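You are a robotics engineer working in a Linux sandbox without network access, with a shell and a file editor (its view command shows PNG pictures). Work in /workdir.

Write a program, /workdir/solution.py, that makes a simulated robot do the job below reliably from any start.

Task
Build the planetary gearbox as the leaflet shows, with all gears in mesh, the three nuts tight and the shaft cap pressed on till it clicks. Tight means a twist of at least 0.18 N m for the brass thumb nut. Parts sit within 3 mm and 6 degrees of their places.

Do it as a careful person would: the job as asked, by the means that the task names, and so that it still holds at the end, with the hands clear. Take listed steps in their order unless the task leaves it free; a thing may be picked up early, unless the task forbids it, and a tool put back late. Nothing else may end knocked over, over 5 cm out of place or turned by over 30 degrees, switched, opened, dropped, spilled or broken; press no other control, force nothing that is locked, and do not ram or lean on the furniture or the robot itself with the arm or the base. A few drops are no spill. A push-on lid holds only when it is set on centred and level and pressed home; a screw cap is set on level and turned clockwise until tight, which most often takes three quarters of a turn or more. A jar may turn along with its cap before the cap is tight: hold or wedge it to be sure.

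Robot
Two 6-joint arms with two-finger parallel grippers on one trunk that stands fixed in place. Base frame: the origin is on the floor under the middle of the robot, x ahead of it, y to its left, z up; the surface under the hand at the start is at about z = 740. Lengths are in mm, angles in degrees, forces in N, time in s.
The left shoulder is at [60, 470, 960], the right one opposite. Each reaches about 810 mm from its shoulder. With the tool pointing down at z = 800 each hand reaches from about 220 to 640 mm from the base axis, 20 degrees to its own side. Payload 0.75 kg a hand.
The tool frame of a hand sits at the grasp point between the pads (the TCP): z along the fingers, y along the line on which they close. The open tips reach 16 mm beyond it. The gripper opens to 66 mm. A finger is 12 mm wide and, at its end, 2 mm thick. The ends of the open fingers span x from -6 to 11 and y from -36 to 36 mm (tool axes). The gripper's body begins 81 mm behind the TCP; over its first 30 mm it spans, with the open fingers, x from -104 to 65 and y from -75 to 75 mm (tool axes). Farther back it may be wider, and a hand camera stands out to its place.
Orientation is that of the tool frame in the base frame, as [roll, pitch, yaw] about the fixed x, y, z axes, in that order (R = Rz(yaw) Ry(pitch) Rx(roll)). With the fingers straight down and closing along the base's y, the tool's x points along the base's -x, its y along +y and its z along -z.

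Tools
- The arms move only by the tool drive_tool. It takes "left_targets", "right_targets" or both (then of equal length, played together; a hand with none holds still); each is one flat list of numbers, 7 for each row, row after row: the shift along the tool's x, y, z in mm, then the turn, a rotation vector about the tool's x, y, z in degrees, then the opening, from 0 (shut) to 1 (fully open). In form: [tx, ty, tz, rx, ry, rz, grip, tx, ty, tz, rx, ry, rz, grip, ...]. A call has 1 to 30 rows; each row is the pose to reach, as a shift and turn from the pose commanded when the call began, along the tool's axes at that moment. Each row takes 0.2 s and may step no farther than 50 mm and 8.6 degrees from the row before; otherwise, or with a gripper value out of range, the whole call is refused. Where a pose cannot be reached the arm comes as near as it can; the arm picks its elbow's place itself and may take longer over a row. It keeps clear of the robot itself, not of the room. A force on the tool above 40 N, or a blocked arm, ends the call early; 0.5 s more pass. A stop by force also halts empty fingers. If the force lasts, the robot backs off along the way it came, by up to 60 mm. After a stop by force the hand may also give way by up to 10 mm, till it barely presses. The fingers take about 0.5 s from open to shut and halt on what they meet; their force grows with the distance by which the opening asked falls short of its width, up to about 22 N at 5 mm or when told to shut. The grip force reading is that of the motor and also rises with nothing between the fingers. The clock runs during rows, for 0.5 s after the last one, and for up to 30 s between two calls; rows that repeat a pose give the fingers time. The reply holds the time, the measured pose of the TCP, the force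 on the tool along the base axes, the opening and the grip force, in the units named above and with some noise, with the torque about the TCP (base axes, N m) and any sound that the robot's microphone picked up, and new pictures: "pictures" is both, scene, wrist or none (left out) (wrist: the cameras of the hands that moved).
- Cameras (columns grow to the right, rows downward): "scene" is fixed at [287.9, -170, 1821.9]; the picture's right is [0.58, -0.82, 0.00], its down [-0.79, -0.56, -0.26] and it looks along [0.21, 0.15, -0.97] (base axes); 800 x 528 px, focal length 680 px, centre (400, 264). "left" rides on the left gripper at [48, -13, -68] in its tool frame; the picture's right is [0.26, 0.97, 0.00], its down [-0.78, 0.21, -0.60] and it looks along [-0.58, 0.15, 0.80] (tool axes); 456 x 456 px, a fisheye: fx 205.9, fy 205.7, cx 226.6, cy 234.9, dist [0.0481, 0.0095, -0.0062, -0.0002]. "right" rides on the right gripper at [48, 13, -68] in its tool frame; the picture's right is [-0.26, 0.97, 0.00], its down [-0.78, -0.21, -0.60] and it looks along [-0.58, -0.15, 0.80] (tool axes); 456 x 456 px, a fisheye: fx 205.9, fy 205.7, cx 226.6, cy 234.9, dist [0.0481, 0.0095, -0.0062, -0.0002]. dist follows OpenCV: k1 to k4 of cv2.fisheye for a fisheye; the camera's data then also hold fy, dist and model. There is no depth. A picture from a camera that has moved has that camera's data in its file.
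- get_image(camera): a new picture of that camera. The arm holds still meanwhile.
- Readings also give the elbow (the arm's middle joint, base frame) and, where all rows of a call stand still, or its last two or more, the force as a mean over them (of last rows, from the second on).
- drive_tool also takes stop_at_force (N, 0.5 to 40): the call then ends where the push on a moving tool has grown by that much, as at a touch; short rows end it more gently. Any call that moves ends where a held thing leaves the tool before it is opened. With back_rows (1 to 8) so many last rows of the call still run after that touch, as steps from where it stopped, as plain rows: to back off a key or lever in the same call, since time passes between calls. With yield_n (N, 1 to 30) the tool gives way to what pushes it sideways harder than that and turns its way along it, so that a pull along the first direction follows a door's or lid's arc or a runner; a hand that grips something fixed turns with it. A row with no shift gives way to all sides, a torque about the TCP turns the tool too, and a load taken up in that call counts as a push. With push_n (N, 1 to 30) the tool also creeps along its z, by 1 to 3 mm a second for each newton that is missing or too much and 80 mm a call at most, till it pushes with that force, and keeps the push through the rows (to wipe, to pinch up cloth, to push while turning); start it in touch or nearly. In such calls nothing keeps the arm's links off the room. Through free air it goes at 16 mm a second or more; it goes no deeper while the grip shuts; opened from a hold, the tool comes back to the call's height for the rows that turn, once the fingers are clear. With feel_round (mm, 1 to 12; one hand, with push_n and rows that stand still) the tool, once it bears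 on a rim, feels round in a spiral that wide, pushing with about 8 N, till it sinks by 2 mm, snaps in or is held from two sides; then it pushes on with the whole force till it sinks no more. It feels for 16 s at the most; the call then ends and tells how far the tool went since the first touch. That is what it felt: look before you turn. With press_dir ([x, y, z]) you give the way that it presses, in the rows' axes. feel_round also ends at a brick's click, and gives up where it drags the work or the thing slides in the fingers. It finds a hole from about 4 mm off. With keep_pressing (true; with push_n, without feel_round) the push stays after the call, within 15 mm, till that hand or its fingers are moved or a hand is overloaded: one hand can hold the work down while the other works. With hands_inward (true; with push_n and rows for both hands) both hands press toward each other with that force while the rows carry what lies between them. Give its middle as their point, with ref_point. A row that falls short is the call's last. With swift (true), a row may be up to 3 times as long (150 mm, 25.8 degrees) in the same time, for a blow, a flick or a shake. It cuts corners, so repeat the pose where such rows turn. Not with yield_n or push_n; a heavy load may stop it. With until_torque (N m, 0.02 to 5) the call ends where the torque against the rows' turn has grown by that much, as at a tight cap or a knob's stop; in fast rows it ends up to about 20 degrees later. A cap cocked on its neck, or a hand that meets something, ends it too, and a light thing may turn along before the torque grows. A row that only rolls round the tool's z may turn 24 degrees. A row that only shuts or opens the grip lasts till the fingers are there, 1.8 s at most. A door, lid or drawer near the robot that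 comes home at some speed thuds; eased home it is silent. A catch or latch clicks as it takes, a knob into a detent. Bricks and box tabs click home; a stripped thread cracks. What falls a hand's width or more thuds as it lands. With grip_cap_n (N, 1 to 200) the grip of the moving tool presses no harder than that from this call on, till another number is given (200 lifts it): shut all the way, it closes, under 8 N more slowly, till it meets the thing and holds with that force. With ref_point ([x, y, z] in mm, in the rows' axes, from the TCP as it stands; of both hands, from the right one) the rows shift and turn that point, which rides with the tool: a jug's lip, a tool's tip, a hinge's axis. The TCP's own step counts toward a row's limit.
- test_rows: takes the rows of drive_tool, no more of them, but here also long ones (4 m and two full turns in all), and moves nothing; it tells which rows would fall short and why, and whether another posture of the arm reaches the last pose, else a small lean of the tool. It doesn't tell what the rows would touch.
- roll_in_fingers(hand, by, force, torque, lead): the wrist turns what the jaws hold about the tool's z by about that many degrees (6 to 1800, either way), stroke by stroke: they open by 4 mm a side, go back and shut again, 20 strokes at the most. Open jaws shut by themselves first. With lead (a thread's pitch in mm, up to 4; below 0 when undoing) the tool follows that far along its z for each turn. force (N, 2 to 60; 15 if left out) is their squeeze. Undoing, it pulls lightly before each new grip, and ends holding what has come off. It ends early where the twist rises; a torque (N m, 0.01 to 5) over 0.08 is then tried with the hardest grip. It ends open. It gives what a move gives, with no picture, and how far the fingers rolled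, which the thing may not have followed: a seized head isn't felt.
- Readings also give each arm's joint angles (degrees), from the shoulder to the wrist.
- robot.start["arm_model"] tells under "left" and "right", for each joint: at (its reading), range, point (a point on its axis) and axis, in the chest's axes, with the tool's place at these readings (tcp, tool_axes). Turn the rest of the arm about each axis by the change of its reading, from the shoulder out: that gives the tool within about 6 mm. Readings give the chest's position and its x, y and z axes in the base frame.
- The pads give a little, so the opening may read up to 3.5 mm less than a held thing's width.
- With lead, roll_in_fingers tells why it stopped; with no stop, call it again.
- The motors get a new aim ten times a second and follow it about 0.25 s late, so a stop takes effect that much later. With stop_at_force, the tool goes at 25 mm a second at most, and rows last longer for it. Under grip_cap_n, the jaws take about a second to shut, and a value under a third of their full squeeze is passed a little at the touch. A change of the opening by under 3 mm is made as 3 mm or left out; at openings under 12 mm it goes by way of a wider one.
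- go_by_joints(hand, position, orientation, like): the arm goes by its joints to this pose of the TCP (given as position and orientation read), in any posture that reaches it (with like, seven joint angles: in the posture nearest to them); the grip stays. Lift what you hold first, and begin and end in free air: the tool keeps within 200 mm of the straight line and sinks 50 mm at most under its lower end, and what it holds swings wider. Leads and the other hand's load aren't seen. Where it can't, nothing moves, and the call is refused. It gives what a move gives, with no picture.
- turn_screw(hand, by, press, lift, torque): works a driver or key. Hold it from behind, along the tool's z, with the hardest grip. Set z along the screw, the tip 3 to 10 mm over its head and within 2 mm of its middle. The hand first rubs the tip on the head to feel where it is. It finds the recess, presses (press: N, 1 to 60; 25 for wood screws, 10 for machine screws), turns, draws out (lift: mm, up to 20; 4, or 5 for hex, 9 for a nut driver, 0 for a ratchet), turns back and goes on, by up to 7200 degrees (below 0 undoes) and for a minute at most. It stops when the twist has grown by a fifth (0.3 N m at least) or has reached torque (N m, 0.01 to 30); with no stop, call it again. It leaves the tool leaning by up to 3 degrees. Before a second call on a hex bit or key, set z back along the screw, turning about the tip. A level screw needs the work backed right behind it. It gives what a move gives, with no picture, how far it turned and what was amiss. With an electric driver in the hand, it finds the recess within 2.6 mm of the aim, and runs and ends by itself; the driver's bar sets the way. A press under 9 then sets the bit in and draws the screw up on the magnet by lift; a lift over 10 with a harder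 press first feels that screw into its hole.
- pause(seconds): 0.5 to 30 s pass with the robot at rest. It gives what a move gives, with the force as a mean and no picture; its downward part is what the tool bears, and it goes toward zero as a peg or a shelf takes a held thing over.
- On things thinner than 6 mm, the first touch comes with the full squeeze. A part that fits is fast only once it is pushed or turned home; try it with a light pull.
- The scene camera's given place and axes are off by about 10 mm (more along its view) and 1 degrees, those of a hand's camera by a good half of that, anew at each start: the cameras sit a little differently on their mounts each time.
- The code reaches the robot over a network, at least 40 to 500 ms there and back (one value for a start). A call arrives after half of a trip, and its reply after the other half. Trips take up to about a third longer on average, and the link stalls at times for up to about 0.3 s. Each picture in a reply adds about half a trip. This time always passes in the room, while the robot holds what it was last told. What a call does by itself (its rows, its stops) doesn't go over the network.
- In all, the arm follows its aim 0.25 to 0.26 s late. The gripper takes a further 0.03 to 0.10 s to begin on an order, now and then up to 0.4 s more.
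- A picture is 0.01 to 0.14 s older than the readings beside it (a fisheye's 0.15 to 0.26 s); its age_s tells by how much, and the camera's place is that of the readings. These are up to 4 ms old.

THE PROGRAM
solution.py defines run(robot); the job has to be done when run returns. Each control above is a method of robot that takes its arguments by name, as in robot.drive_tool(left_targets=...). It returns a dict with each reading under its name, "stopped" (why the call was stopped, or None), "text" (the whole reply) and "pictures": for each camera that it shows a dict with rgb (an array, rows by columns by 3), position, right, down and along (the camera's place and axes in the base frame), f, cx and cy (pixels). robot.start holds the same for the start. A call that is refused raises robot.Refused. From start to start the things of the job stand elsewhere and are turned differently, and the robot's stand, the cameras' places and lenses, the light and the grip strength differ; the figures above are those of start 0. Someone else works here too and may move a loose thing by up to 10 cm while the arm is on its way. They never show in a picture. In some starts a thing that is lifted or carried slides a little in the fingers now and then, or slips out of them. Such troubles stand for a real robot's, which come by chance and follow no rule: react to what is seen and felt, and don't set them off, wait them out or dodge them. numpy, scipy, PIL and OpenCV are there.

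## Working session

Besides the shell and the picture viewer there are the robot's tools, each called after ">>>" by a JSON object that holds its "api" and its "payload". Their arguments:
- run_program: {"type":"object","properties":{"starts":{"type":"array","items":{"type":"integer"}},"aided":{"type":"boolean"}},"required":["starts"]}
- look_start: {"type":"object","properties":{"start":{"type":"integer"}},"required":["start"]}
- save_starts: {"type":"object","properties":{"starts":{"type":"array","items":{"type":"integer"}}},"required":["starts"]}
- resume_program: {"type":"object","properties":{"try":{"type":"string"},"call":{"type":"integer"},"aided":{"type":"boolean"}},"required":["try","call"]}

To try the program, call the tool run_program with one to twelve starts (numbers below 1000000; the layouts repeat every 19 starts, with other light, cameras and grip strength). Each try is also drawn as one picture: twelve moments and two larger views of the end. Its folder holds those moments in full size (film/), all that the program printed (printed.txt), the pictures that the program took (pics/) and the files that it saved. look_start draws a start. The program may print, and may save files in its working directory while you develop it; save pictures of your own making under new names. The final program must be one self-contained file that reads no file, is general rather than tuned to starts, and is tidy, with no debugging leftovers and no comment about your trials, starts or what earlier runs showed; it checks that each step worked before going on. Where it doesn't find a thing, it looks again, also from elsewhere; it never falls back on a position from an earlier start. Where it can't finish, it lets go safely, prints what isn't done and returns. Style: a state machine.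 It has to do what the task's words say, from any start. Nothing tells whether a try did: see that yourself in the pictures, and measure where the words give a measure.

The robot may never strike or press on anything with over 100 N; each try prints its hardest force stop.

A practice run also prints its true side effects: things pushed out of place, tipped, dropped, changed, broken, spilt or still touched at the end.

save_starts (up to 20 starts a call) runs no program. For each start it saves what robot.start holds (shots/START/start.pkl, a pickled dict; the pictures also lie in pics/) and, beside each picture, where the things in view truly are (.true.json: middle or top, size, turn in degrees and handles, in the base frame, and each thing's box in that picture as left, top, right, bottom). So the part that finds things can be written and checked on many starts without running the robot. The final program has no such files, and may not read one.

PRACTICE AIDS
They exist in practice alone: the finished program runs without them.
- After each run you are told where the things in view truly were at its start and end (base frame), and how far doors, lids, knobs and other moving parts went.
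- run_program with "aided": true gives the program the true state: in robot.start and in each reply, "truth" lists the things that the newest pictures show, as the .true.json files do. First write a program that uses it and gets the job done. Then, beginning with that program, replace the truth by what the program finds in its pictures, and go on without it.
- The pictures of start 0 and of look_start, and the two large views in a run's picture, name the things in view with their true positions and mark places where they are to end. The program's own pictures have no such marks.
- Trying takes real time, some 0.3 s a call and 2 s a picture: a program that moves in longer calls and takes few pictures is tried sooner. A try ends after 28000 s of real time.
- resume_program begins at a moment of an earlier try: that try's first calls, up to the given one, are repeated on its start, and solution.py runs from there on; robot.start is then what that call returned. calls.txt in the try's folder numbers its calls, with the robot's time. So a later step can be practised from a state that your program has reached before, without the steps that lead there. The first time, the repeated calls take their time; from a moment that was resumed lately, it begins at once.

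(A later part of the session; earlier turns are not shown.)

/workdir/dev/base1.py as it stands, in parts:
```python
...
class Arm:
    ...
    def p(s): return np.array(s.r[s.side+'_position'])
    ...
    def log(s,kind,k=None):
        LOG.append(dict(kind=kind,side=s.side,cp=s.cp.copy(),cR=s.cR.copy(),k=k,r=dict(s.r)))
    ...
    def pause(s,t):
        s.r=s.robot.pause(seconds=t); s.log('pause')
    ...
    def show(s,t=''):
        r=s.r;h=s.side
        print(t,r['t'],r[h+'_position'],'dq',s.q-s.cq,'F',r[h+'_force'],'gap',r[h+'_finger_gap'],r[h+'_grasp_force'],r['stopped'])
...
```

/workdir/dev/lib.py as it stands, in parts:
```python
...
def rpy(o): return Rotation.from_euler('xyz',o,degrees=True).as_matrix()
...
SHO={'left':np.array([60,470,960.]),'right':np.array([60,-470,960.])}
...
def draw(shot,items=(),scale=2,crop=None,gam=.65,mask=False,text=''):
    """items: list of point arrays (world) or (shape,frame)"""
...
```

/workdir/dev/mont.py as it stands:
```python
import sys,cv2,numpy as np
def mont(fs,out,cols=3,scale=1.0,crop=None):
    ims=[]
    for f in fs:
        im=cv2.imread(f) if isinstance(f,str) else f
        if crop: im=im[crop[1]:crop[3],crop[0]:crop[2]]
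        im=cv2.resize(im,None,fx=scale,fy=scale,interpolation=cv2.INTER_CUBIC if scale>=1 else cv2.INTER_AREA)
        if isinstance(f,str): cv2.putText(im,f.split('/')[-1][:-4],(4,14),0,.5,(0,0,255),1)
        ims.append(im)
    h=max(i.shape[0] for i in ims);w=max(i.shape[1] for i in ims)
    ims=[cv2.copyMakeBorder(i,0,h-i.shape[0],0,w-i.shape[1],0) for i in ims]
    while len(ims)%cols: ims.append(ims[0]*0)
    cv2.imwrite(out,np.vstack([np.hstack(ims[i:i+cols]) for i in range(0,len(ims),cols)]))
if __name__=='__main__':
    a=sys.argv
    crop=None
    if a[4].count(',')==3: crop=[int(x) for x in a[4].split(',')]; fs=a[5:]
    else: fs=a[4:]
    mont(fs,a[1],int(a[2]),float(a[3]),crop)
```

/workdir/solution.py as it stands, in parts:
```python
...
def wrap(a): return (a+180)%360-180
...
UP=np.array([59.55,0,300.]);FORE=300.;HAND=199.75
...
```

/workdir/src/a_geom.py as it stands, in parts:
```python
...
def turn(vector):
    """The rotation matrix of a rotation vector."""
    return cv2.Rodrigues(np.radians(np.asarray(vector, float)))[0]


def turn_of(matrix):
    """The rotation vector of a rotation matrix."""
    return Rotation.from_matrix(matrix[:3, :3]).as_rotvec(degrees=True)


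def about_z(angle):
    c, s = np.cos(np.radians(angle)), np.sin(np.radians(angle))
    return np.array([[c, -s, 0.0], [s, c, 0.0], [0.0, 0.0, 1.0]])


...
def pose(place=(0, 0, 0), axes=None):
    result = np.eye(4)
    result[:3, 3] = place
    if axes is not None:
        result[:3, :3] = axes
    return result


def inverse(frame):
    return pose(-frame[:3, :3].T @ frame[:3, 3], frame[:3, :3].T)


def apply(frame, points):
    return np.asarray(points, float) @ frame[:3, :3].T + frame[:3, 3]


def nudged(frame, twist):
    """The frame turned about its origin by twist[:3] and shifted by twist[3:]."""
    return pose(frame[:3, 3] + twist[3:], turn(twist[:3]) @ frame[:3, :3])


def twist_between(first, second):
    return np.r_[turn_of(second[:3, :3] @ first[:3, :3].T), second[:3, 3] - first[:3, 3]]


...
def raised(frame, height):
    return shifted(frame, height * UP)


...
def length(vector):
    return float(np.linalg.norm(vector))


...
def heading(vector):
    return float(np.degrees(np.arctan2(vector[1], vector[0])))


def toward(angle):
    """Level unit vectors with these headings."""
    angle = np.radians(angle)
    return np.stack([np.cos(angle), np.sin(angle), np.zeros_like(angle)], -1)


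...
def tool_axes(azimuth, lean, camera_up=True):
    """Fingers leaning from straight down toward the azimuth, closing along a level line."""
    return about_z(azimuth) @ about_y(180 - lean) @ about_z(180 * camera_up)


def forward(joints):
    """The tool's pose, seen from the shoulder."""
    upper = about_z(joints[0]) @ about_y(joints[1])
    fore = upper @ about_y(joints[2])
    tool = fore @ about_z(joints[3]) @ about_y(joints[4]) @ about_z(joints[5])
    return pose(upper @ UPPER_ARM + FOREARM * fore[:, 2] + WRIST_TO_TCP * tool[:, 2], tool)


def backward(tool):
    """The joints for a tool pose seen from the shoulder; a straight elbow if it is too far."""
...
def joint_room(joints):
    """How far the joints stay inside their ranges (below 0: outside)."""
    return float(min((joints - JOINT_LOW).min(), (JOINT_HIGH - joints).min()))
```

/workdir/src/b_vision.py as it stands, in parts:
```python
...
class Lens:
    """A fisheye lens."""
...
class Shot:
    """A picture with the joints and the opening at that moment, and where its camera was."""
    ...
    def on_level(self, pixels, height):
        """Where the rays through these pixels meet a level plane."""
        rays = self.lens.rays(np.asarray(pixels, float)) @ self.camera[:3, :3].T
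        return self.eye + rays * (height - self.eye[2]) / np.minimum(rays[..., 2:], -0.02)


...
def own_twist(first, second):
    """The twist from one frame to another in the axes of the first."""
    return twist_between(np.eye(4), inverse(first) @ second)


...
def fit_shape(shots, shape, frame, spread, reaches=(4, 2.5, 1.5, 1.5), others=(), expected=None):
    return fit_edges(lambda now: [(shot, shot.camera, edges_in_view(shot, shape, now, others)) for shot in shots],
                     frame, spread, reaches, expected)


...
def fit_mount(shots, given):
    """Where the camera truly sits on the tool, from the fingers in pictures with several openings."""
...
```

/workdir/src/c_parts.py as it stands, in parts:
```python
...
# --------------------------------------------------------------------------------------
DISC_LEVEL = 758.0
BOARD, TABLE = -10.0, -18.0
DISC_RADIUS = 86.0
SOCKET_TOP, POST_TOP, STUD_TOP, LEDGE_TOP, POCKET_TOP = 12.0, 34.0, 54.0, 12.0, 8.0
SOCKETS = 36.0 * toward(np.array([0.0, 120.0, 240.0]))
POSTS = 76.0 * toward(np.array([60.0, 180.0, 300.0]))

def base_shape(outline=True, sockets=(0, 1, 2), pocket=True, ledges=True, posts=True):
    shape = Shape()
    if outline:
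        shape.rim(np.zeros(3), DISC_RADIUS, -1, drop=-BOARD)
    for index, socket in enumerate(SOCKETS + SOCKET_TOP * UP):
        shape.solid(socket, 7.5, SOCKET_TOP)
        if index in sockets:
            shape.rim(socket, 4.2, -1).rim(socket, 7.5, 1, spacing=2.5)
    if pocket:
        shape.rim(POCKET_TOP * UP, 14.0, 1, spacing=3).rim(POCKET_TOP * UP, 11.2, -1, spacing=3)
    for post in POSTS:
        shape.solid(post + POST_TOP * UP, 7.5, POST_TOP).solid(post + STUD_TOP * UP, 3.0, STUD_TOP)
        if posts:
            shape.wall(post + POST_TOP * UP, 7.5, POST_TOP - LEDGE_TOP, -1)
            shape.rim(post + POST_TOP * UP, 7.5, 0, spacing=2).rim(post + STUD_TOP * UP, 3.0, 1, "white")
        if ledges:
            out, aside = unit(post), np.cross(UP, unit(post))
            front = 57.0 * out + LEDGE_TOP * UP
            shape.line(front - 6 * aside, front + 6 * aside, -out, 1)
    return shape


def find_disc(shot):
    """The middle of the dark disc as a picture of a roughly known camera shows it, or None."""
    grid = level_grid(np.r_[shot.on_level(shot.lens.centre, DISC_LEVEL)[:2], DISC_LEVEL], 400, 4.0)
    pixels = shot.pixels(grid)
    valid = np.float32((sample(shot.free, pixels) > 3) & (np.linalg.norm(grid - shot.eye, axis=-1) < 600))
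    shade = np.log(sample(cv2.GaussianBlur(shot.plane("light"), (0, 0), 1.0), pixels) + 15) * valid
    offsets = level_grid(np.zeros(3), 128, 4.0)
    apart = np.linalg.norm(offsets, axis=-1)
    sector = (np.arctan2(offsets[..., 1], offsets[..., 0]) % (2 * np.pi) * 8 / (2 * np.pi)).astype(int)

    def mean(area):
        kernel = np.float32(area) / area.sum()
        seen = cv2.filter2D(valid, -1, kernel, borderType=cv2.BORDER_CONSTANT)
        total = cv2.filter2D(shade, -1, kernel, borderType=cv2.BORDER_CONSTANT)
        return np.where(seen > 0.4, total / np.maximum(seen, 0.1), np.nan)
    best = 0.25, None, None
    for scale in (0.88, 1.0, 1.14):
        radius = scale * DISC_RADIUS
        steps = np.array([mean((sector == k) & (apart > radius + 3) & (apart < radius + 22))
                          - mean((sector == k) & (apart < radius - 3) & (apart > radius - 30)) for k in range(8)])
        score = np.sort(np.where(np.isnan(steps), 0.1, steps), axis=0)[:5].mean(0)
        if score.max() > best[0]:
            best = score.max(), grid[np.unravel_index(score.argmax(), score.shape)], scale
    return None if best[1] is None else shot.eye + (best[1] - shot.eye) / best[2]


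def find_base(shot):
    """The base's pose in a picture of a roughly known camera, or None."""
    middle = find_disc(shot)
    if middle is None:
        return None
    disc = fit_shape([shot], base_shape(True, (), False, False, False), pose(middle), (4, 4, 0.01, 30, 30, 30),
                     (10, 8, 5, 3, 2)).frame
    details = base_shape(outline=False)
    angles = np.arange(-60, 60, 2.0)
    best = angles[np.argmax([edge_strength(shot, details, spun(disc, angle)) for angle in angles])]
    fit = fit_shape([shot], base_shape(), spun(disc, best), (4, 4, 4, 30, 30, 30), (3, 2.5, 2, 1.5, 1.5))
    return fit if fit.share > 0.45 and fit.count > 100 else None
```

View /workdir/v/a.png

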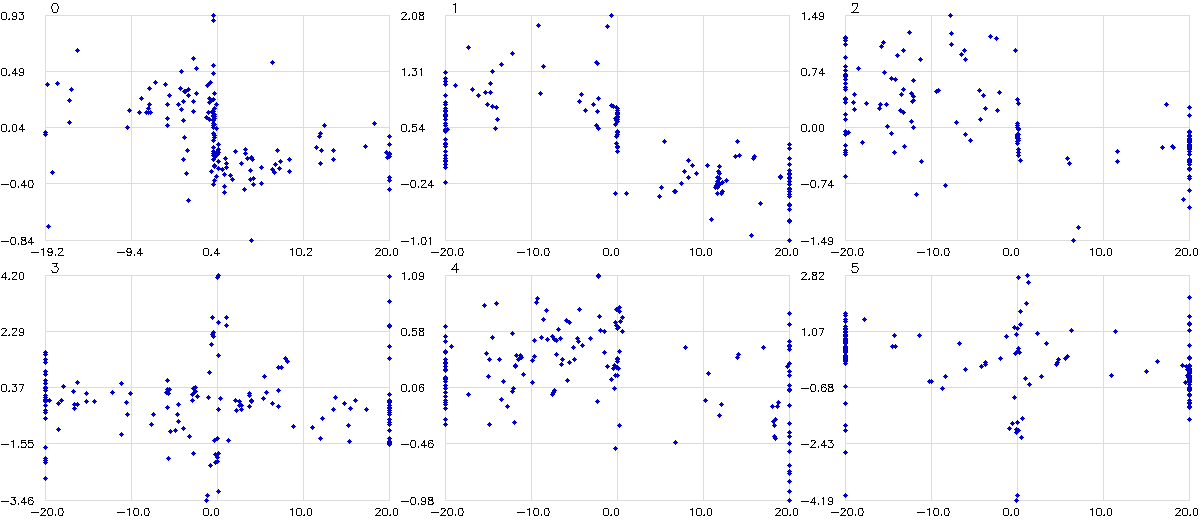

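```bash
cd /workdir; python3 - <<'E'
s=open('src/c_parts.py').read()
s=s.replace("""DISC_LEVEL = 758.0
BOARD, TABLE = -10.0, -18.0
DISC_RADIUS = 86.0
SOCKET_TOP, POST_TOP, STUD_TOP, LEDGE_TOP, POCKET_TOP = 12.0, 34.0, 54.0, 12.0, 8.0""","""DISC_LEVEL = 756.5
BOARD, TABLE = -8.5, -16.5
DISC_RADIUS = 87.1
SOCKET_TOP, POST_TOP, STUD_TOP, LEDGE_TOP, POCKET_TOP = 12.9, 33.2, 53.1, 11.0, 9.3""")
s=s.replace("76.0 * toward","75.1 * toward").replace("shape.rim(socket, 4.2, -1).rim(socket, 7.5, 1","shape.rim(socket, 4.1, -1).rim(socket, 7.8, 1")
s=s.replace("14.0, 1, spacing=3).rim(POCKET_TOP * UP, 11.2","14.6, 1, spacing=3).rim(POCKET_TOP * UP, 11.8")
s=s.replace("POST_TOP * UP, 7.5","POST_TOP * UP, 7.8").replace("rim(post + STUD_TOP * UP, 3.0, 1","rim(post + STUD_TOP * UP, 2.3, 1").replace("front = 57.0","front = 55.5")
open('src/c_parts.py','w').write(s)
E
cat > src/d_arm.py <<'E'


# --------------------------------------------------------------------------------------
# One arm: its true geometry, its moves and its camera
# --------------------------------------------------------------------------------------
FULL_GAP = 66.0
PLAY = np.array([0.17, 0.70, 0.42, 0.25, 0.18, 0.30])
STILL = np.array([0.015, 0.03, 0.03, 0.08, 0.05, 0.15])


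def camera_pose(picture):
    axes = np.array([picture["right"], picture["down"], picture["along"]]).T
    return pose(picture["position"], Rotation.from_matrix(axes).as_matrix())


class Hand:
    """Poses are true ones in the frame of the work; joints are as they are read.

    A joint lags behind its aim by its play. slack is the reading less the aim.
    """

    def __init__(self, robot, side):
        self.robot, self.side = robot, side
        self.sign = 1 if side == "left" else -1
        self.given_shoulder = pose((60.0, 470.0 * self.sign, 960.0))
        self.shoulder, self.offsets = self.given_shoulder, np.zeros(6)
        self.slack, self.opening = np.zeros(6), FULL_GAP
        self.reply = self.joints = None
        self.read(robot.start)
        picture = robot.start["pictures"][side]
        self.lens = Lens(picture)
        self.given_mount = self.mount = inverse(self.tool) @ camera_pose(picture)
        self.fingers, self.sightings = None, []

    def read(self, reply):
        self.reply = reply
        axes = Rotation.from_euler("xyz", reply[self.side + "_orientation"], degrees=True).as_matrix()
        self.joints = backward(inverse(self.given_shoulder) @ pose(reply[self.side + "_position"], axes))

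    @property
    def tool(self):
        return self.tool_at(self.joints)

    @property
    def gap(self):
        return self.reply[self.side + "_finger_gap"]

    @property
    def force(self):
        return self.shoulder[:3, :3] @ self.reply[self.side + "_force"]

    def tool_at(self, joints):
        return self.shoulder @ forward(joints + self.offsets)

    def joints_for(self, tool):
        joints = backward(inverse(self.shoulder) @ tool) - self.offsets
        joints[5] = wrap(joints[5])
        return joints

    def reaches(self, tool, room=0.0):
        return joint_room(self.joints_for(tool)) > room

    def bearing_to(self, place):
        """The heading from the shoulder to a place."""
        return heading(np.asarray(place)[:2] - self.shoulder[:2, 3])

    # ----- pictures and calibration

    def shot(self, reply=None):
        picture = (reply or self.robot.get_image(camera=self.side))["pictures"][self.side]
        joints = backward(inverse(self.given_shoulder) @ camera_pose(picture) @ inverse(self.given_mount))
        return self.locate(Shot(picture["rgb"], self.lens, joints, self.gap))

    def locate(self, shot):
        shot.locate(self.tool_at(shot.joints) @ self.mount, self.mount)
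        return shot

    def learn(self, shot, fit):
        """Refit shoulder, joint offsets and camera mount to all sightings of the base so far."""
        spread = np.linalg.inv(fit.information + 1e-4 * np.eye(6)) + np.diag(np.square([0.1] * 3 + [0.4] * 3))
        self.sightings.append((shot.joints, inverse(shot.camera) @ fit.frame, np.linalg.cholesky(np.linalg.inv(spread)).T))
        finger_weight = np.linalg.cholesky(self.fingers.information + np.diag([2.0] * 3 + [0.01] * 3)).T

        def model(change):
            return (nudged(self.shoulder, change[:6]), self.offsets + np.r_[0, change[6:11]],
                    nudged(self.mount, change[11:]))

        def misses(change):
            shoulder, offsets, mount = model(change)
            seen = [weight @ own_twist(shoulder @ forward(joints + offsets) @ mount @ base, np.eye(4))
                    for joints, base, weight in self.sightings]
            return np.concatenate([miss / np.sqrt(1 + length(miss) / 6) for miss in seen]
                                  + [shoulder[2, :2] / 0.005, [(shoulder[2, 3] + DISC_LEVEL - 960) / 12], offsets / 2.5,
                                     finger_weight @ twist_between(np.eye(4), self.fingers.frame @ inverse(mount))])
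        for _ in range(3):
            now = misses(np.zeros(17))
            slopes = np.array([(misses(0.01 * step) - now) / 0.01 for step in np.eye(17)]).T
            self.shoulder, self.offsets, self.mount = model(-np.linalg.solve(slopes.T @ slopes + 1e-4 * np.eye(17),
                                                                             slopes.T @ now))
        self.locate(shot)

    # ----- moves

    def send(self, aims, hold=1, free=True, **options):
        """Drive through these aims of the joints; the slack is kept track of."""
        before, start = self.joints, inverse(forward(self.joints - self.slack))
        aims = list(aims) + [aims[-1]] * hold
        for first in range(0, len(aims), 30):
            rows = []
            for aim in aims[first:first + 30]:
                step = start @ forward(aim)
                rows += [*step[:3, 3], *turn_of(step), self.opening / FULL_GAP]
            extra = options if first + 30 >= len(aims) else {k: v for k, v in options.items() if k != "pictures"}
            self.read(self.robot.drive_tool(**{self.side + "_targets": [float(value) for value in rows]}, **extra))
            start = inverse(forward(aim))
            if self.reply["stopped"]:
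                self.slack = np.zeros(6)
                return self.reply
        self.slack = self.joints - aim
        self.slack[5] = wrap(self.slack[5])
        if free:
            moved = self.joints - (aims[max(-len(aims), -hold - 2)] - np.sign(aim - before) * PLAY if len(aims) > hold + 8 else before)
            self.slack = np.where(abs(moved) > 0.5 * PLAY, -np.sign(moved) * PLAY, np.clip(self.slack, -PLAY, PLAY))
        return self.reply

    def aims_through(self, goals, pace, gain=1.0):
        """Aims that take the joints through the goals, with their play taken up beforehand."""
        aims, here, lead = [], self.joints, -self.slack
        for goal in goals:
            way = goal - here
            lead = np.where(abs(way) > STILL, lead + gain * (np.sign(way) * PLAY - lead), lead)
            count = 1
            while True:
                part = [here + lead + way * k / count for k in range(1, count + 1)]
                frames = [forward(aim) for aim in [aims[-1] if aims else self.joints - self.slack] + part]
                steps = np.array([twist_between(a, b) for a, b in zip(frames, frames[1:])])
                excess = max(np.linalg.norm(steps[:, :3], axis=1).max() / 8.2, np.linalg.norm(steps[:, 3:], axis=1).max() / 48,
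                             length(forward(goal)[:3, 3] - forward(here)[:3, 3]) / count / pace)
                if excess <= 1:
                    break
                count = max(count + 1, int(count * excess))
            aims, here = aims + part, goal
        return aims

    def move(self, *tools, pace=25.0, look=False, gain=1.0, **options):
        """Go through these poses of the tool. With look, return a picture from the last one."""
        aims = self.aims_through([self.joints_for(tool) for tool in tools], pace, gain)
        if look:
            return self.shot(self.send(aims, hold=2, pictures="wrist", **options))
        return self.send(aims, **options)

    def grip(self, opening, look=False, **options):
        self.opening = float(np.clip(opening, 0, FULL_GAP))
        if look:
            return self.shot(self.send([self.joints - self.slack], hold=2, pictures="wrist", **options))
        return self.send([self.joints - self.slack], **options)

    def view_pose(self, place, height, swing=20.0, lean=35.0):
        """A pose above the place with the camera looking down on it, or as near as the arm gets."""
        place = np.array([place[0], place[1], height], float)
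        inward = -toward(self.bearing_to(place))
        for _ in range(60):
            tool = pose(place, tool_axes(self.bearing_to(place) - self.sign * swing, lean))
            joints = self.joints_for(tool)
            if joints[1] < 62 and joints[2] > 26:
                break
            place = place + 10 * inward
        return tool
E
cat > dev/harness.py <<'E'


# ---------------- development harness ----------------
import pickle, os, time, traceback
np.set_printoptions(precision=2, suppress=True, linewidth=200)
LOG = []
NOTES = []


def note(*a):
    NOTES.append('%4d ' % Spy.calls + ' '.join(str(np.round(x, 2)) if isinstance(x, (float, np.ndarray, np.floating)) else str(x) for x in a))


class Spy:
    calls = 0
    truth = None

    def __init__(self, robot):
        self.robot = robot
        self.start = robot.start
        self.Refused = robot.Refused
        Spy.truth = robot.start.get('truth')

    def __getattr__(self, name):
        if name.startswith('__'):
            raise AttributeError(name)
        def call(**k):
            r = getattr(self.robot, name)(**k)
            Spy.calls += 1
            if r.get('truth'):
                Spy.truth = r['truth']
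            LOG.append(dict(kind='call', n=Spy.calls, name=name, k=k, r={a: b for a, b in r.items() if a != 'pictures'}))
            return r
        return call


_shot = Hand.shot


def _logged(self, reply=None):
    s = _shot(self, reply)
    s.n = Spy.calls
    LOG.append(dict(kind='shot', n=Spy.calls, side=self.side, jpg=cv2.imencode('.png', s.rgb.astype(np.uint8))[1], joints=s.joints, gap=s.gap,
                    camera=s.camera, mount=s.mount, truth=Spy.truth, marks=[]))
    s.marks = LOG[-1]['marks']
    return s


Hand.shot = _logged


def checkpoint(name, state):
    hands = [h for h in (state.values() if isinstance(state, dict) else vars(state).values()) if isinstance(h, Hand)]
    for h in (state.get('hands', []) if isinstance(state, dict) else getattr(state, 'hands', [])):
        hands.append(h)

    class P(pickle.Pickler):
        def persistent_id(self, o):
            if isinstance(o, Spy):
                return 'robot'
            if isinstance(o, Lens):
                return 'lens'
            if isinstance(o, Shape):
                return None
            if isinstance(o, type) and o.__name__ in globals() and globals()[o.__name__] is o and o.__module__ == __name__:
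                return 'class ' + o.__name__
    with open(f'cp_{name}.pkl', 'wb') as f:
        P(f).dump((Spy.calls, state))
    note('checkpoint', name)


def restore(path, robot):
    lens = Lens(pickle.load(open('/workdir/shots/0/start.pkl', 'rb'))['pictures']['left'])

    class U(pickle.Unpickler):
        def persistent_load(self, i):
            return robot if i == 'robot' else lens if i == 'lens' else globals()[i[6:]]
    Spy.calls, state = U(open(path, 'rb')).load()
    return state


def truths(name):
    th = Spy.truth['things'] if isinstance(Spy.truth, dict) else Spy.truth
    return [t for t in th if name in t['name']]


def run(robot):
    t0 = time.time()
    try:
        main(Spy(robot))
    except Exception:
        NOTES.append(traceback.format_exc())
        print(traceback.format_exc()[-600:])
    pickle.dump(LOG, open('log.pkl', 'wb'))
    open('notes.txt', 'w').write('\n'.join(NOTES) + '\n')
    print('calls', Spy.calls, 'real', round(time.time() - t0), 'cpu', round(time.process_time()))
E
cat > build.py <<'E'
import sys,glob
src=''.join(open(f).read() for f in sorted(glob.glob('/workdir/src/[a-y]_*.py')))
if len(sys.argv)>1:
    src+=open('/workdir/dev/harness.py').read()+''.join('\n'+open(f).read() for f in sys.argv[1:])
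else: src+=open('/workdir/src/z_run.py').read()
compile(src,'solution.py','exec'); open('/workdir/solution.py','w').write(src); print(len(src.split('\n')),'lines')
E
cat > dev/x0.py <<'E'
def park_pose(hand):
    place = hand.shoulder[:3, 3] + hand.shoulder[:3, :3] @ (330, -hand.sign * 20, 60)
    return pose(place, tool_axes(hand.bearing_to(place) - hand.sign * 20, 25))


def calibrate(robot):
    hands = [Hand(robot, 'left'), Hand(robot, 'right')]
    for hand in hands:
        hand.move(park_pose(hand), pace=45)
    work = None
    for hand in hands:
        shots = []
        for gap in (10, 33, 66):
            hand.opening = gap
            shots.append(hand.move(hand.view_pose((470, hand.sign * (40 + 2.5 * (66 - gap))), 960), pace=45, look=True))
        hand.fingers = fit_mount(shots, hand.given_mount)
        hand.mount = hand.fingers.frame
        shot = hand.locate(shots[-1])
        fit = find_base(shot)
        note(hand.side, 'mount', twist_between(hand.given_mount, hand.mount), hand.fingers.share, 'base', fit.frame[:3, 3], heading(fit.frame[:, 0]), fit.share)
        work = pose(np.r_[fit.frame[:2, 3], DISC_LEVEL], about_z(heading(fit.frame[:, 0])))
        hand.shoulder = inverse(work) @ hand.shoulder
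        hand.locate(shot)
        fit.frame = inverse(work) @ fit.frame
        hand.learn(shot, fit)
        for back, height, swing, lean in ((40, 130, 20, 40), (150, 110, 15, 50), (30, 110, 55, 45), (110, 190, 60, 20), (60, 90, 15, 30), (0, 75, 25, 42)):
            place = -back * toward(hand.bearing_to((0, 0)) - hand.sign * swing)
            shot = hand.move(hand.view_pose(place, height, swing, lean), pace=45, look=True)
            fit = find_base(shot) if len(hand.sightings) < 2 else fit_shape([shot], base_shape(), np.eye(4), (3, 3, 3, 15, 15, 15), (10, 7, 4, 2.5, 1.5, 1.5))
            if fit is None or fit.share < .45:
                note('no fit', fit and fit.share)
                continue
            hand.learn(shot, fit)
            note(twist_between(np.eye(4), fit.frame), fit.share, fit.count, 'q', hand.joints.round())
        note('offsets', hand.offsets, 'shoulder', twist_between(np.eye(4), hand.shoulder), 'mount', twist_between(hand.fingers.frame, hand.mount))
        for joints, base, weight in hand.sightings:
            note('   res', twist_between(np.eye(4), hand.tool_at(joints) @ hand.mount @ base))
        hand.move(raised(hand.tool, 80), park_pose(hand), pace=45)
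    return hands
E
cat > dev/x1.py <<'E'
def main(robot):
    hands = calibrate(robot)
    checkpoint('cal', dict(hands=hands))
    hand = hands[0]
    rng = np.random.default_rng(0)
    for trial in range(6):
        goal = hand.view_pose(rng.uniform(-40, 40, 2), 75, 20, 42)
        hand.move(raised(goal, 40), pace=45)
        line = []
        for k in range(6):
            hand.move(goal, pace=10, gain=1.0 if k == 0 else .85)
            line.append(str((hand.tool[:3, 3] - goal[:3, 3]).round(1)))
        note(*line, twist_between(goal, hand.tool)[:3])
E
python3 build.py dev/x0.py dev/x1.py
```

```text
832 lines
```

>>> {"api": "run_program", "payload": {"starts": [0,14], "aided": true}}

```text
start 0: the program ran to its end; ended at 105 s after 64 calls; force stops 0; side effects: none; picture: runs/007_start0/film.png
truly, at the start (base frame, mm): steel dowel middle [430.0, 150.0, 763.0], turned -90.0 degrees; planet gear middle [440.0, 395.0, 759.0], turned -90.0 degrees; steel dowel middle [488.0, 150.0, 763.0], turned -90.0 degrees; planet gear middle [445.0, 207.0, 755.0], turned -16.0 degrees; steel dowel middle [546.0, 150.0, 763.0], turned -90.0 degrees; planet gear middle [376.0, 145.0, 753.0], turned 53.0 degrees; blue bearing middle [510.0, 400.0, 757.0], turned -90.0 degrees; blue bearing middle [510.0, 340.0, 757.0], turned -90.0 degrees; blue bearing middle [510.0, 280.0, 757.0], turned -90.0 degrees; blue bearing middle [510.0, 220.0, 757.0], turned -90.0 degrees; sun gear middle [640.0, 210.0, 780.0], turned -90.0 degrees; ring gear middle [645.0, 360.0, 760.0], turned 148.0 degrees; three-armed cover middle [601.0, -320.0, 761.0], turned -90.0 degrees; hand crank middle [686.0, -87.0, 765.0], turned 92.0 degrees; brass thumb nut middle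 [435.0, -140.0, 758.0], turned -90.0 degrees; brass thumb nut middle [435.0, -205.0, 758.0], turned -90.0 degrees
truly, at the end (base frame, mm): steel dowel middle [430.0, 150.0, 763.0], turned -90.0 degrees; planet gear middle [440.0, 395.0, 759.0], turned -90.0 degrees; steel dowel middle [488.0, 150.0, 763.0], turned -90.0 degrees; planet gear middle [445.0, 207.0, 755.0], turned -16.0 degrees; steel dowel middle [546.0, 150.0, 763.0], turned -90.0 degrees; planet gear middle [376.0, 145.0, 753.0], turned 53.0 degrees; blue bearing middle [510.0, 400.0, 757.0], turned -90.0 degrees; blue bearing middle [510.0, 340.0, 757.0], turned -90.0 degrees; blue bearing middle [510.0, 280.0, 757.0], turned -90.0 degrees; blue bearing middle [510.0, 220.0, 757.0], turned -90.0 degrees; sun gear middle [640.0, 210.0, 780.0], turned -90.0 degrees; ring gear middle [645.0, 360.0, 760.0], turned 148.0 degrees; three-armed cover middle [601.0, -320.0, 761.0], turned -90.0 degrees; hand crank middle [686.0, -87.0, 765.0], turned 92.0 degrees; brass thumb nut middle [435.0, -140.0, 758.0], turned -90.0 degrees; brass thumb nut middle [435.0, -205.0, 758.0], turned -90.0 degrees
calls 64 real 44 cpu 4

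start 14: the program ran to its end; ended at 17 s after 5 calls; force stops 0; side effects: none; picture: runs/007_start14/film.png
truly, at the start (base frame, mm): steel dowel middle [430.0, 250.0, 763.0], turned -90.0 degrees; planet gear middle [440.0, 495.0, 759.0], turned -90.0 degrees; steel dowel middle [488.0, 250.0, 763.0], turned -90.0 degrees; planet gear middle [377.0, 209.0, 753.0], turned 177.0 degrees; steel dowel middle [682.0, 151.0, 763.0], turned 29.0 degrees; planet gear middle [379.0, 290.0, 753.0], turned 138.0 degrees; blue bearing middle [510.0, 500.0, 757.0], turned -90.0 degrees; blue bearing middle [510.0, 440.0, 757.0], turned -90.0 degrees; blue bearing middle [510.0, 380.0, 757.0], turned -90.0 degrees; blue bearing middle [510.0, 320.0, 757.0], turned -90.0 degrees; sun gear middle [640.0, 310.0, 780.0], turned -90.0 degrees; ring gear middle [697.0, 431.0, 757.0], turned -23.0 degrees; three-armed cover middle [601.0, -220.0, 761.0], turned -90.0 degrees; hand crank middle [635.0, -59.0, 765.0], turned -90.0 degrees; brass thumb nut middle [367.0, -144.0, 747.0], turned 171.0 degrees; brass thumb nut middle [432.0, -145.0, 755.0], turned 80.0 degrees
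truly, at the end (base frame, mm): steel dowel middle [430.0, 250.0, 763.0], turned -90.0 degrees; planet gear middle [440.0, 495.0, 759.0], turned -90.0 degrees; steel dowel middle [488.0, 250.0, 763.0], turned -90.0 degrees; planet gear middle [377.0, 209.0, 753.0], turned 177.0 degrees; steel dowel middle [682.0, 151.0, 763.0], turned 29.0 degrees; planet gear middle [379.0, 290.0, 753.0], turned 138.0 degrees; blue bearing middle [510.0, 500.0, 757.0], turned -90.0 degrees; blue bearing middle [510.0, 440.0, 757.0], turned -90.0 degrees; blue bearing middle [510.0, 380.0, 757.0], turned -90.0 degrees; blue bearing middle [510.0, 320.0, 757.0], turned -90.0 degrees; sun gear middle [640.0, 310.0, 780.0], turned -90.0 degrees; ring gear middle [697.0, 431.0, 757.0], turned -23.0 degrees; three-armed cover middle [601.0, -220.0, 761.0], turned -90.0 degrees; hand crank middle [635.0, -59.0, 765.0], turned -90.0 degrees; brass thumb nut middle [367.0, -144.0, 747.0], turned 171.0 degrees; brass thumb nut middle [432.0, -145.0, 755.0], turned 80.0 degrees
Traceback (most recent call last):
  File "solution.py", line 771, in run
    main(Spy(robot))
    ~~~~^^^^^^^^^^^^
  File "solution.py", line 820, in main
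    hands = calibrate(robot)
  File "solution.py", line 798, in calibrate
    note(hand.side, 'mount', twist_between(hand.given_mount, hand.mount), hand.fingers.share, 'base', fit.frame[:3, 3], heading(fit.frame[:, 0]), fit.share)
                                                                                                      ^^^^^^^^^
AttributeError: 'NoneType' object has no attribute 'frame'

calls 5 real 7 cpu 1
```

```bash
cd /workdir; cat runs/007_start0/notes.txt; cat >> dev/lib.py <<'E'
_lens=[]
def load(run):
    if not os.path.isdir(run): run=glob.glob(f'/workdir/runs/{run}')[0] if '_start' in run else glob.glob('/workdir/runs/%03d_start%s'%(int(run.split(':')[0]),run.split(':')[1]))[0]
    L=pickle.load(open(run+'/log.pkl','rb'))
    if not _lens: _lens.append(Lens(pickle.load(open('/workdir/shots/0/start.pkl','rb'))['pictures']['left']))
    return L
def as_shot(e):
    s=Shot(cv2.imdecode(e['jpg'],1),_lens[0],e['joints'],e['gap']); s.locate(e['camera'],e['mount']); s.n=e['n']; s.e=e; s.side=e['side']; s.marks=[]; return s
def shots_of(run,lo=0,hi=1e9): return [as_shot(e) for e in load(run) if e['kind']=='shot' and lo<=e['n']<=hi]
E
cat > dev/show.py <<'E'
# show.py run:start cols scale crop(0=full) n1 n2 n3-n4 ...
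from lib import *
a=sys.argv; L=[e for e in load(a[1]) if e['kind']=='shot']; ims=[]
for t in a[5:]:
    lo,hi=(map(int,t.split('-')) if '-' in t else (int(t),int(t)))
    for e in L:
        if lo<=e['n']<=hi:
            s=as_shot(e); h=int(a[4])
            ims.append(draw(s,[] if os.environ.get('RAW') else e['marks'],float(a[3]),(apply(s.tool,[3,0,10.]),h) if h else None,text=e['n']))
mont(ims,'/workdir/v/a.png',int(a[2]),1)
E
python3 dev/show.py 7:14 3 1 0 0-9
```

```text
   5 left mount [-0.21  0.14 -0.02  0.01  5.01 -4.22] 0.94 base [528.06  16.35 751.81] -5.65 0.86
   6 no fit None
   7 no fit None
   8 no fit None
   9 no fit None
  10 no fit None
  11 no fit None
  11 offsets [ 0.    0.03 -0.68 -4.39 -1.25 -1.78] shoulder [  -0.05    0.04    2.67 -482.65  457.74  198.34] mount [-0.01  0.01 -0.01 -0.01 -0.02 -0.01]
  11    res [-0.11  0.16  0.02 -0.4   0.2   0.8 ]
  15 right mount [  0.16  -0.38  -0.19   3.11   1.98 -12.98] 0.96 base [527.05  16.27 762.39] -1.22 0.81
  16 no fit None
  17 no fit None
  18 no fit None
  19 no fit None
  20 no fit None
  21 no fit None
  21 offsets [ 0.    0.08  0.54 -0.66  1.05 -0.02] shoulder [  -0.01   -0.01    0.67 -454.36 -482.8   206.48] mount [-0.   -0.01  0.    0.01 -0.    0.  ]
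  21    res [ 0.01 -0.01 -0.01  0.    0.02 -0.15]
  22 checkpoint cal
  29 [ 2.7  2.2 -0.3] [ 0.8  2.2 -3.2] [-1.2 -0.4 -0.5] [ 0.6  0.5 -1.4] [-2.6 -1.1 -0.5] [ 0.9 -0.1  1.3] [ 0.08 -0.25  0.1 ]
  36 [3.2 2.2 3.8] [ 1.8  3.2 -2.3] [ 0.6 -0.6  0.1] [-0.8 -0.1 -0.1] [-0.6 -0.   0.1] [ 1.1 -1.7  1.7] [-0.49 -0.44  0.07]
  43 [-0.7 -2.2  2. ] [-1.4  0.3 -2.7] [-0.4 -1.  -1.3] [-0.6 -0.7 -1.5] [-0.7  0.9 -2. ] [ 1.4 -0.5  1. ] [-0.47 -0.05  0.4 ]
  50 [ 1.6 -0.8  4.3] [-0.8 -1.1 -0.3] [-1.1  1.2 -2.5] [ 0.2  0.4 -0. ] [ 2.4 -0.7  1.7] [ 0.4  0.  -0.2] [ 0.07 -0.3  -0.33]
  57 [0.  0.1 1.8] [ 0.1 -0.5  0.7] [-1.3  1.4 -2.1] [ 1.1 -0.5  0.3] [ 0.7 -0.9  0.1] [-1.2  0.3 -1.6] [ 0.14  0.29 -0.14]
  64 [ 0.8 -1.5  0.2] [ 0.8  0.5 -1.8] [ 1.6  0.2 -1. ] [ 0.2  0.7 -2.2] [ 0.4  1.1 -2.3] [-1.2  0.6 -0.3] [ 0.19  0.59 -0.06]
```

View /workdir/v/a.png

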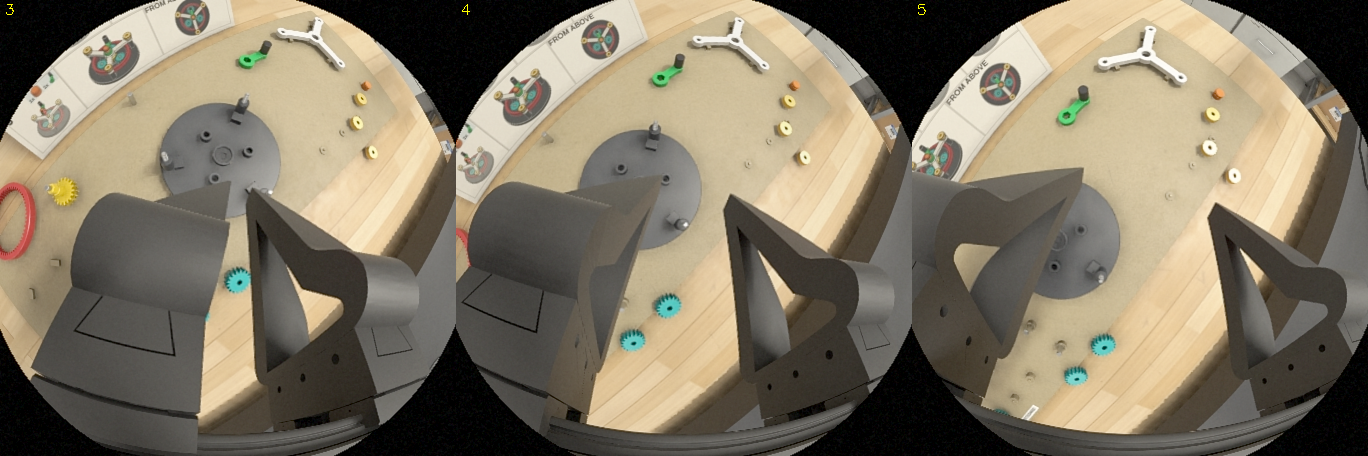

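```bash
cd /workdir; cat > dev/t5.py <<'E'
from lib import *
L=[e for e in load(sys.argv[1]) if e['kind']=='call']; side='left'
def q(e): return backward(pose(np.array(e['r'][side+'_position'])-SHO[side],rpy(e['r'][side+'_orientation'])))
for a,b in zip(L,L[1:]):
    if int(sys.argv[2])<=b['n']<=int(sys.argv[3]):
        row=np.array(b['k'][side+'_targets'][-7:]); F=forward(q(a)); da=backward(F@pose(row[:3],turn(row[3:6])))-q(a)
        print(b['n'],len(b['k'][side+'_targets'])//7,'daim',da,'dq',q(b)-q(a),b['r']['left_joint angles'])
print(b['r']['text'])
E
python3 dev/t5.py 7:0 24 43
```

```text
24 4 daim [ 0.36  0.92  4.61 -5.26 -5.48  5.82] dq [ 0.38  1.06  3.65 -5.32 -5.52  5.88] [41.6, 54.8, 0.0, 55.4, 25.4, 36.0, 134.0]
25 2 daim [-0.65 -1.31  0.07  1.01  0.05 -1.19] dq [-0.17  0.02  0.35  0.41 -0.13 -0.34] [41.8, 54.8, 0.0, 55.8, 25.0, 35.9, 134.3]
26 2 daim [-0.19 -0.2  -0.98  0.16  0.48 -0.34] dq [-0.21 -0.03 -0.52  0.17  0.71 -0.12] [42.0, 54.8, 0.0, 55.1, 24.8, 36.6, 134.5]
27 2 daim [ 0.31 -0.11  0.95  0.   -0.84 -0.22] dq [-0.01 -0.07  0.45  0.29 -1.01 -0.64] [42.0, 54.7, 0.0, 55.7, 24.7, 35.6, 134.9]
28 2 daim [ 0.05 -0.04 -0.92 -0.7   0.78  0.92] dq [-0.01 -0.08 -0.05 -1.11  0.82  0.86] [42.0, 54.6, 0.0, 55.6, 25.6, 36.4, 134.2]
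29 2 daim [ 0.05  1.19 -0.14  1.25 -0.66 -0.95] dq [ 0.02 -0.   -0.33  1.27 -0.39 -0.78] [42.0, 54.6, 0.0, 55.4, 24.4, 35.9, 135.0]
30 3 daim [-4.25 -8.98  8.08 -0.59  1.1  -0.03] dq [-4.33 -7.83  7.33 -0.28  0.68 -0.16] [46.3, 46.8, 0.0, 62.6, 24.7, 36.7, 135.1]
31 6 daim [ 0.8   5.01  1.27 -3.61 -4.5   5.3 ] dq [ 0.79  3.15  1.64 -4.18 -4.38  5.78] [45.6, 49.9, 0.0, 64.3, 28.8, 32.3, 129.5]
32 2 daim [-0.66  0.38 -0.91  0.94  0.46 -1.53] dq [-0.09  0.46 -0.06  0.83  0.25 -1.06] [45.7, 50.4, 0.0, 64.3, 28.0, 32.5, 130.5]
33 2 daim [-0.28 -1.27 -0.12 -0.75 -0.4   0.04] dq [-0.3   0.03 -0.33 -0.22 -0.17 -0.4 ] [45.9, 50.4, 0.0, 63.9, 28.2, 32.3, 130.8]
34 2 daim [ 0.31 -0.19  0.9  -0.08  0.38  0.93] dq [-0.02 -0.12  0.14  0.08  0.34  0.25] [46.0, 50.3, 0.0, 63.9, 28.2, 32.7, 130.5]
35 2 daim [ 0.05  0.01  0.12 -0.19 -0.57  0.19] dq [-0.   -0.06  0.14 -0.09 -0.23  0.32] [46.0, 50.3, 0.0, 64.0, 28.2, 32.6, 130.3]
36 2 daim [ 0.05  1.18 -0.72 -0.1  -0.03 -0.13] dq [-0.01  0.08 -0.16 -0.6  -0.58  0.35] [46.0, 50.3, 0.0, 64.0, 28.9, 31.9, 129.9]
37 4 daim [ 8.26 -5.84  1.48  3.99  4.26 -4.63] dq [ 8.5  -4.51  0.69  4.19  4.69 -4.92] [37.5, 45.8, 0.0, 64.7, 24.6, 36.6, 134.9]
38 5 daim [-0.59  4.82  1.49 -5.25 -5.32  6.3 ] dq [-0.34  3.2   1.84 -5.91 -5.41  6.59] [37.8, 49.0, 0.0, 66.4, 30.5, 31.2, 128.4]
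39 2 daim [ 0.39  0.16 -0.92  1.57  0.67 -1.37] dq [-0.03  0.27 -0.1   1.85  0.43 -1.07] [37.8, 49.3, 0.0, 66.3, 28.7, 31.8, 129.3]
40 2 daim [ 0.13 -1.21 -0.12 -1.13 -0.37  0.72] dq [ 0.03  0.06 -0.13 -0.88 -0.24  0.39] [37.8, 49.3, 0.0, 66.3, 29.6, 31.4, 128.9]
41 2 daim [ 0.1  -0.19  0.72  0.61  0.48 -0.7 ] dq [ 0.   -0.03  0.07  0.15 -0.   -0.04] [37.8, 49.3, 0.0, 66.4, 29.5, 31.4, 129.0]
42 2 daim [ 0.1  -0.14 -0.61  0.03  0.17 -0.16] dq [ 0.19  0.01 -0.06  0.02  0.54 -0.02] [37.7, 49.3, 0.0, 66.3, 29.4, 31.8, 129.1]
43 2 daim [-0.38 -0.14  0.03 -0.   -0.67 -0.13] dq [-0.04 -0.11 -0.05 -0.48 -0.68 -0.11] [37.6, 49.2, 0.0, 66.3, 30.0, 31.2, 129.0]
t: 104.7
left_position: [536.0, -32.1, 825.7]
left_orientation: [-175.4, -38.0, -73.1]
left_force: [-5.6, 6.0, -0.3]
left_ft_torque: [-0.04, -0.05, -0.01]
left_finger_gap: 65.9
left_grasp_force: 0.1
left_joint angles: [42.5, 58.9, 0.0, 46.8, 22.1, 40.4, 138.4]
left_elbow: [272.1, 276.1, 1063.8]
right_position: [392.8, -452.0, 1026.1]
right_orientation: [-179.0, -27.5, 22.4]
right_force: [0.8, 0.0, -0.2]
right_ft_torque: [0.02, 0.02, 0.01]
right_finger_gap: 65.9
right_grasp_force: 0.2
right_joint angles: [-4.8, -19.6, 0.0, 121.0, 16.0, 55.1, 146.0]
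right_elbow: [16.0, -466.1, 1263.1]
left joints allow a turn about the tool's z of: [310.0, -30.0]
chest position: [-0.2, 0.1, 960.0]
chest axes: [[1.0, 0.0, 0.0], [0.0, 1.0, 0.0], [0.0, 0.0, 1.0]]
```

```bash
cd /workdir; python3 - <<'E'
s=open('src/c_parts.py').read()
s=s.replace("def find_disc(shot):","def find_disc(shot, level):").replace("np.r_[shot.on_level(shot.lens.centre, DISC_LEVEL)[:2], DISC_LEVEL]","shot.on_level(shot.lens.centre, level)")
s=s.replace("def find_base(shot):","def find_base(shot, level):").replace("find_disc(shot)\n","find_disc(shot, level)\n")
open('src/c_parts.py','w').write(s)
s=open('dev/x0.py').read()
s=s.replace("""        shot = hand.locate(shots[-1])
        fit = find_base(shot)
""","""        fit, shot = max(((find_base(hand.locate(s), DISC_LEVEL), s) for s in shots), key=lambda p: p[0].count if p[0] else 0)
""").replace("find_base(shot) if len(hand.sightings) < 2 else fit_shape([shot], base_shape(), np.eye(4), (3, 3, 3, 15, 15, 15), (10, 7, 4, 2.5, 1.5, 1.5))","""fit_shape([shot], base_shape(), np.eye(4), (3, 3, 3, 15, 15, 15), (14, 10, 7, 4, 2.5, 1.5, 1.5))
            if fit.share < .6:
                note('weak', fit.share)
                fit = find_base(shot, 0.0)""")
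s=s.replace("hand.sign * (40 + 2.5 * (66 - gap))), 960)","hand.sign * (60 + 2.5 * gap)), 960)").replace("(10, 33, 66)","(66, 33, 10)")
s=s.replace("        for back, height","        hand.opening = 66\n        for back, height")
open('dev/x0.py','w').write(s)
E
cat > dev/x1.py <<'E'
def main(robot):
    hands = calibrate(robot)
    checkpoint('cal', dict(hands=hands))
    hand = hands[0]
    goal = hand.view_pose((-30, 0), 85, 20, 42)
    def series(name, rows, n=12, **k):
        hand.move(raised(goal, 40), goal, pace=30)
        robot.pause(seconds=5)
        T = []
        for i in range(n):
            r = rows(i)
            hand.read(robot.drive_tool(left_targets=[float(x) for x in r], **k))
            T.append(twist_between(goal, hand.tool))
        T = np.array(T)
        note(name, 'sd', T.std(0), 'diff sd', np.diff(T, axis=0).std(0), 'x', T[:, 3].round(1), 'z', T[:, 5].round(1))
    sg = lambda i: 1 - 2 * (i % 2)
    series('0.01', lambda i: [.01 * sg(i), 0, 0, 0, 0, 0, 1])
    series('0.1', lambda i: [.1 * sg(i), 0, 0, 0, 0, 0, 1])
    series('0.4', lambda i: [.4 * sg(i), 0, 0, 0, 0, 0, 1])
    series('0.4x6', lambda i: [.4 * sg(i), 0, 0, 0, 0, 0, 1] * 6)
    series('there-back', lambda i: [1., 0, 0, 0, 0, 0, 1] + [0, 0, 0, 0, 0, 0, 1] * 2)
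    series('rot0.05', lambda i: [0, 0, 0, 0, 0, .05 * sg(i), 1])
    series('rot0.5', lambda i: [0, 0, 0, 0, 0, .5 * sg(i), 1])
    series('stop', lambda i: [.4 * sg(i), 0, 0, 0, 0, 0, 1], stop_at_force=30)
    series('yield', lambda i: [.4 * sg(i), 0, 0, 0, 0, 0, 1], yield_n=30)
    series('swift', lambda i: [.4 * sg(i), 0, 0, 0, 0, 0, 1], swift=True)
E
python3 build.py dev/x0.py dev/x1.py
```

```text
848 lines
```

>>> {"api": "run_program", "payload": {"starts": [0], "aided": true}}

```text
start 0: the program ran to its end; ended at 245 s after 162 calls; force stops 0; side effects: none; picture: runs/008_start0/film.png
truly, at the start (base frame, mm): steel dowel middle [430.0, 150.0, 763.0], turned -90.0 degrees; planet gear middle [440.0, 395.0, 759.0], turned -90.0 degrees; steel dowel middle [488.0, 150.0, 763.0], turned -90.0 degrees; planet gear middle [445.0, 207.0, 755.0], turned -16.0 degrees; steel dowel middle [546.0, 150.0, 763.0], turned -90.0 degrees; planet gear middle [376.0, 145.0, 753.0], turned 53.0 degrees; blue bearing middle [510.0, 400.0, 757.0], turned -90.0 degrees; blue bearing middle [510.0, 340.0, 757.0], turned -90.0 degrees; blue bearing middle [510.0, 280.0, 757.0], turned -90.0 degrees; blue bearing middle [510.0, 220.0, 757.0], turned -90.0 degrees; sun gear middle [640.0, 210.0, 780.0], turned -90.0 degrees; ring gear middle [645.0, 360.0, 760.0], turned 148.0 degrees; three-armed cover middle [601.0, -320.0, 761.0], turned -90.0 degrees; hand crank middle [686.0, -87.0, 765.0], turned 92.0 degrees; brass thumb nut middle [435.0, -140.0, 758.0], turned -90.0 degrees; brass thumb nut middle [435.0, -205.0, 758.0], turned -90.0 degrees
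truly, at the end (base frame, mm): steel dowel middle [430.0, 150.0, 763.0], turned -90.0 degrees; planet gear middle [440.0, 395.0, 759.0], turned -90.0 degrees; steel dowel middle [488.0, 150.0, 763.0], turned -90.0 degrees; planet gear middle [445.0, 207.0, 755.0], turned -16.0 degrees; steel dowel middle [546.0, 150.0, 763.0], turned -90.0 degrees; planet gear middle [376.0, 145.0, 753.0], turned 53.0 degrees; blue bearing middle [510.0, 400.0, 757.0], turned -90.0 degrees; blue bearing middle [510.0, 340.0, 757.0], turned -90.0 degrees; blue bearing middle [510.0, 280.0, 757.0], turned -90.0 degrees; blue bearing middle [510.0, 220.0, 757.0], turned -90.0 degrees; sun gear middle [640.0, 210.0, 780.0], turned -90.0 degrees; ring gear middle [645.0, 360.0, 760.0], turned 148.0 degrees; three-armed cover middle [601.0, -320.0, 761.0], turned -90.0 degrees; hand crank middle [686.0, -87.0, 765.0], turned 92.0 degrees; brass thumb nut middle [435.0, -140.0, 758.0], turned -90.0 degrees; brass thumb nut middle [435.0, -205.0, 758.0], turned -90.0 degrees
calls 162 real 89 cpu 4
```

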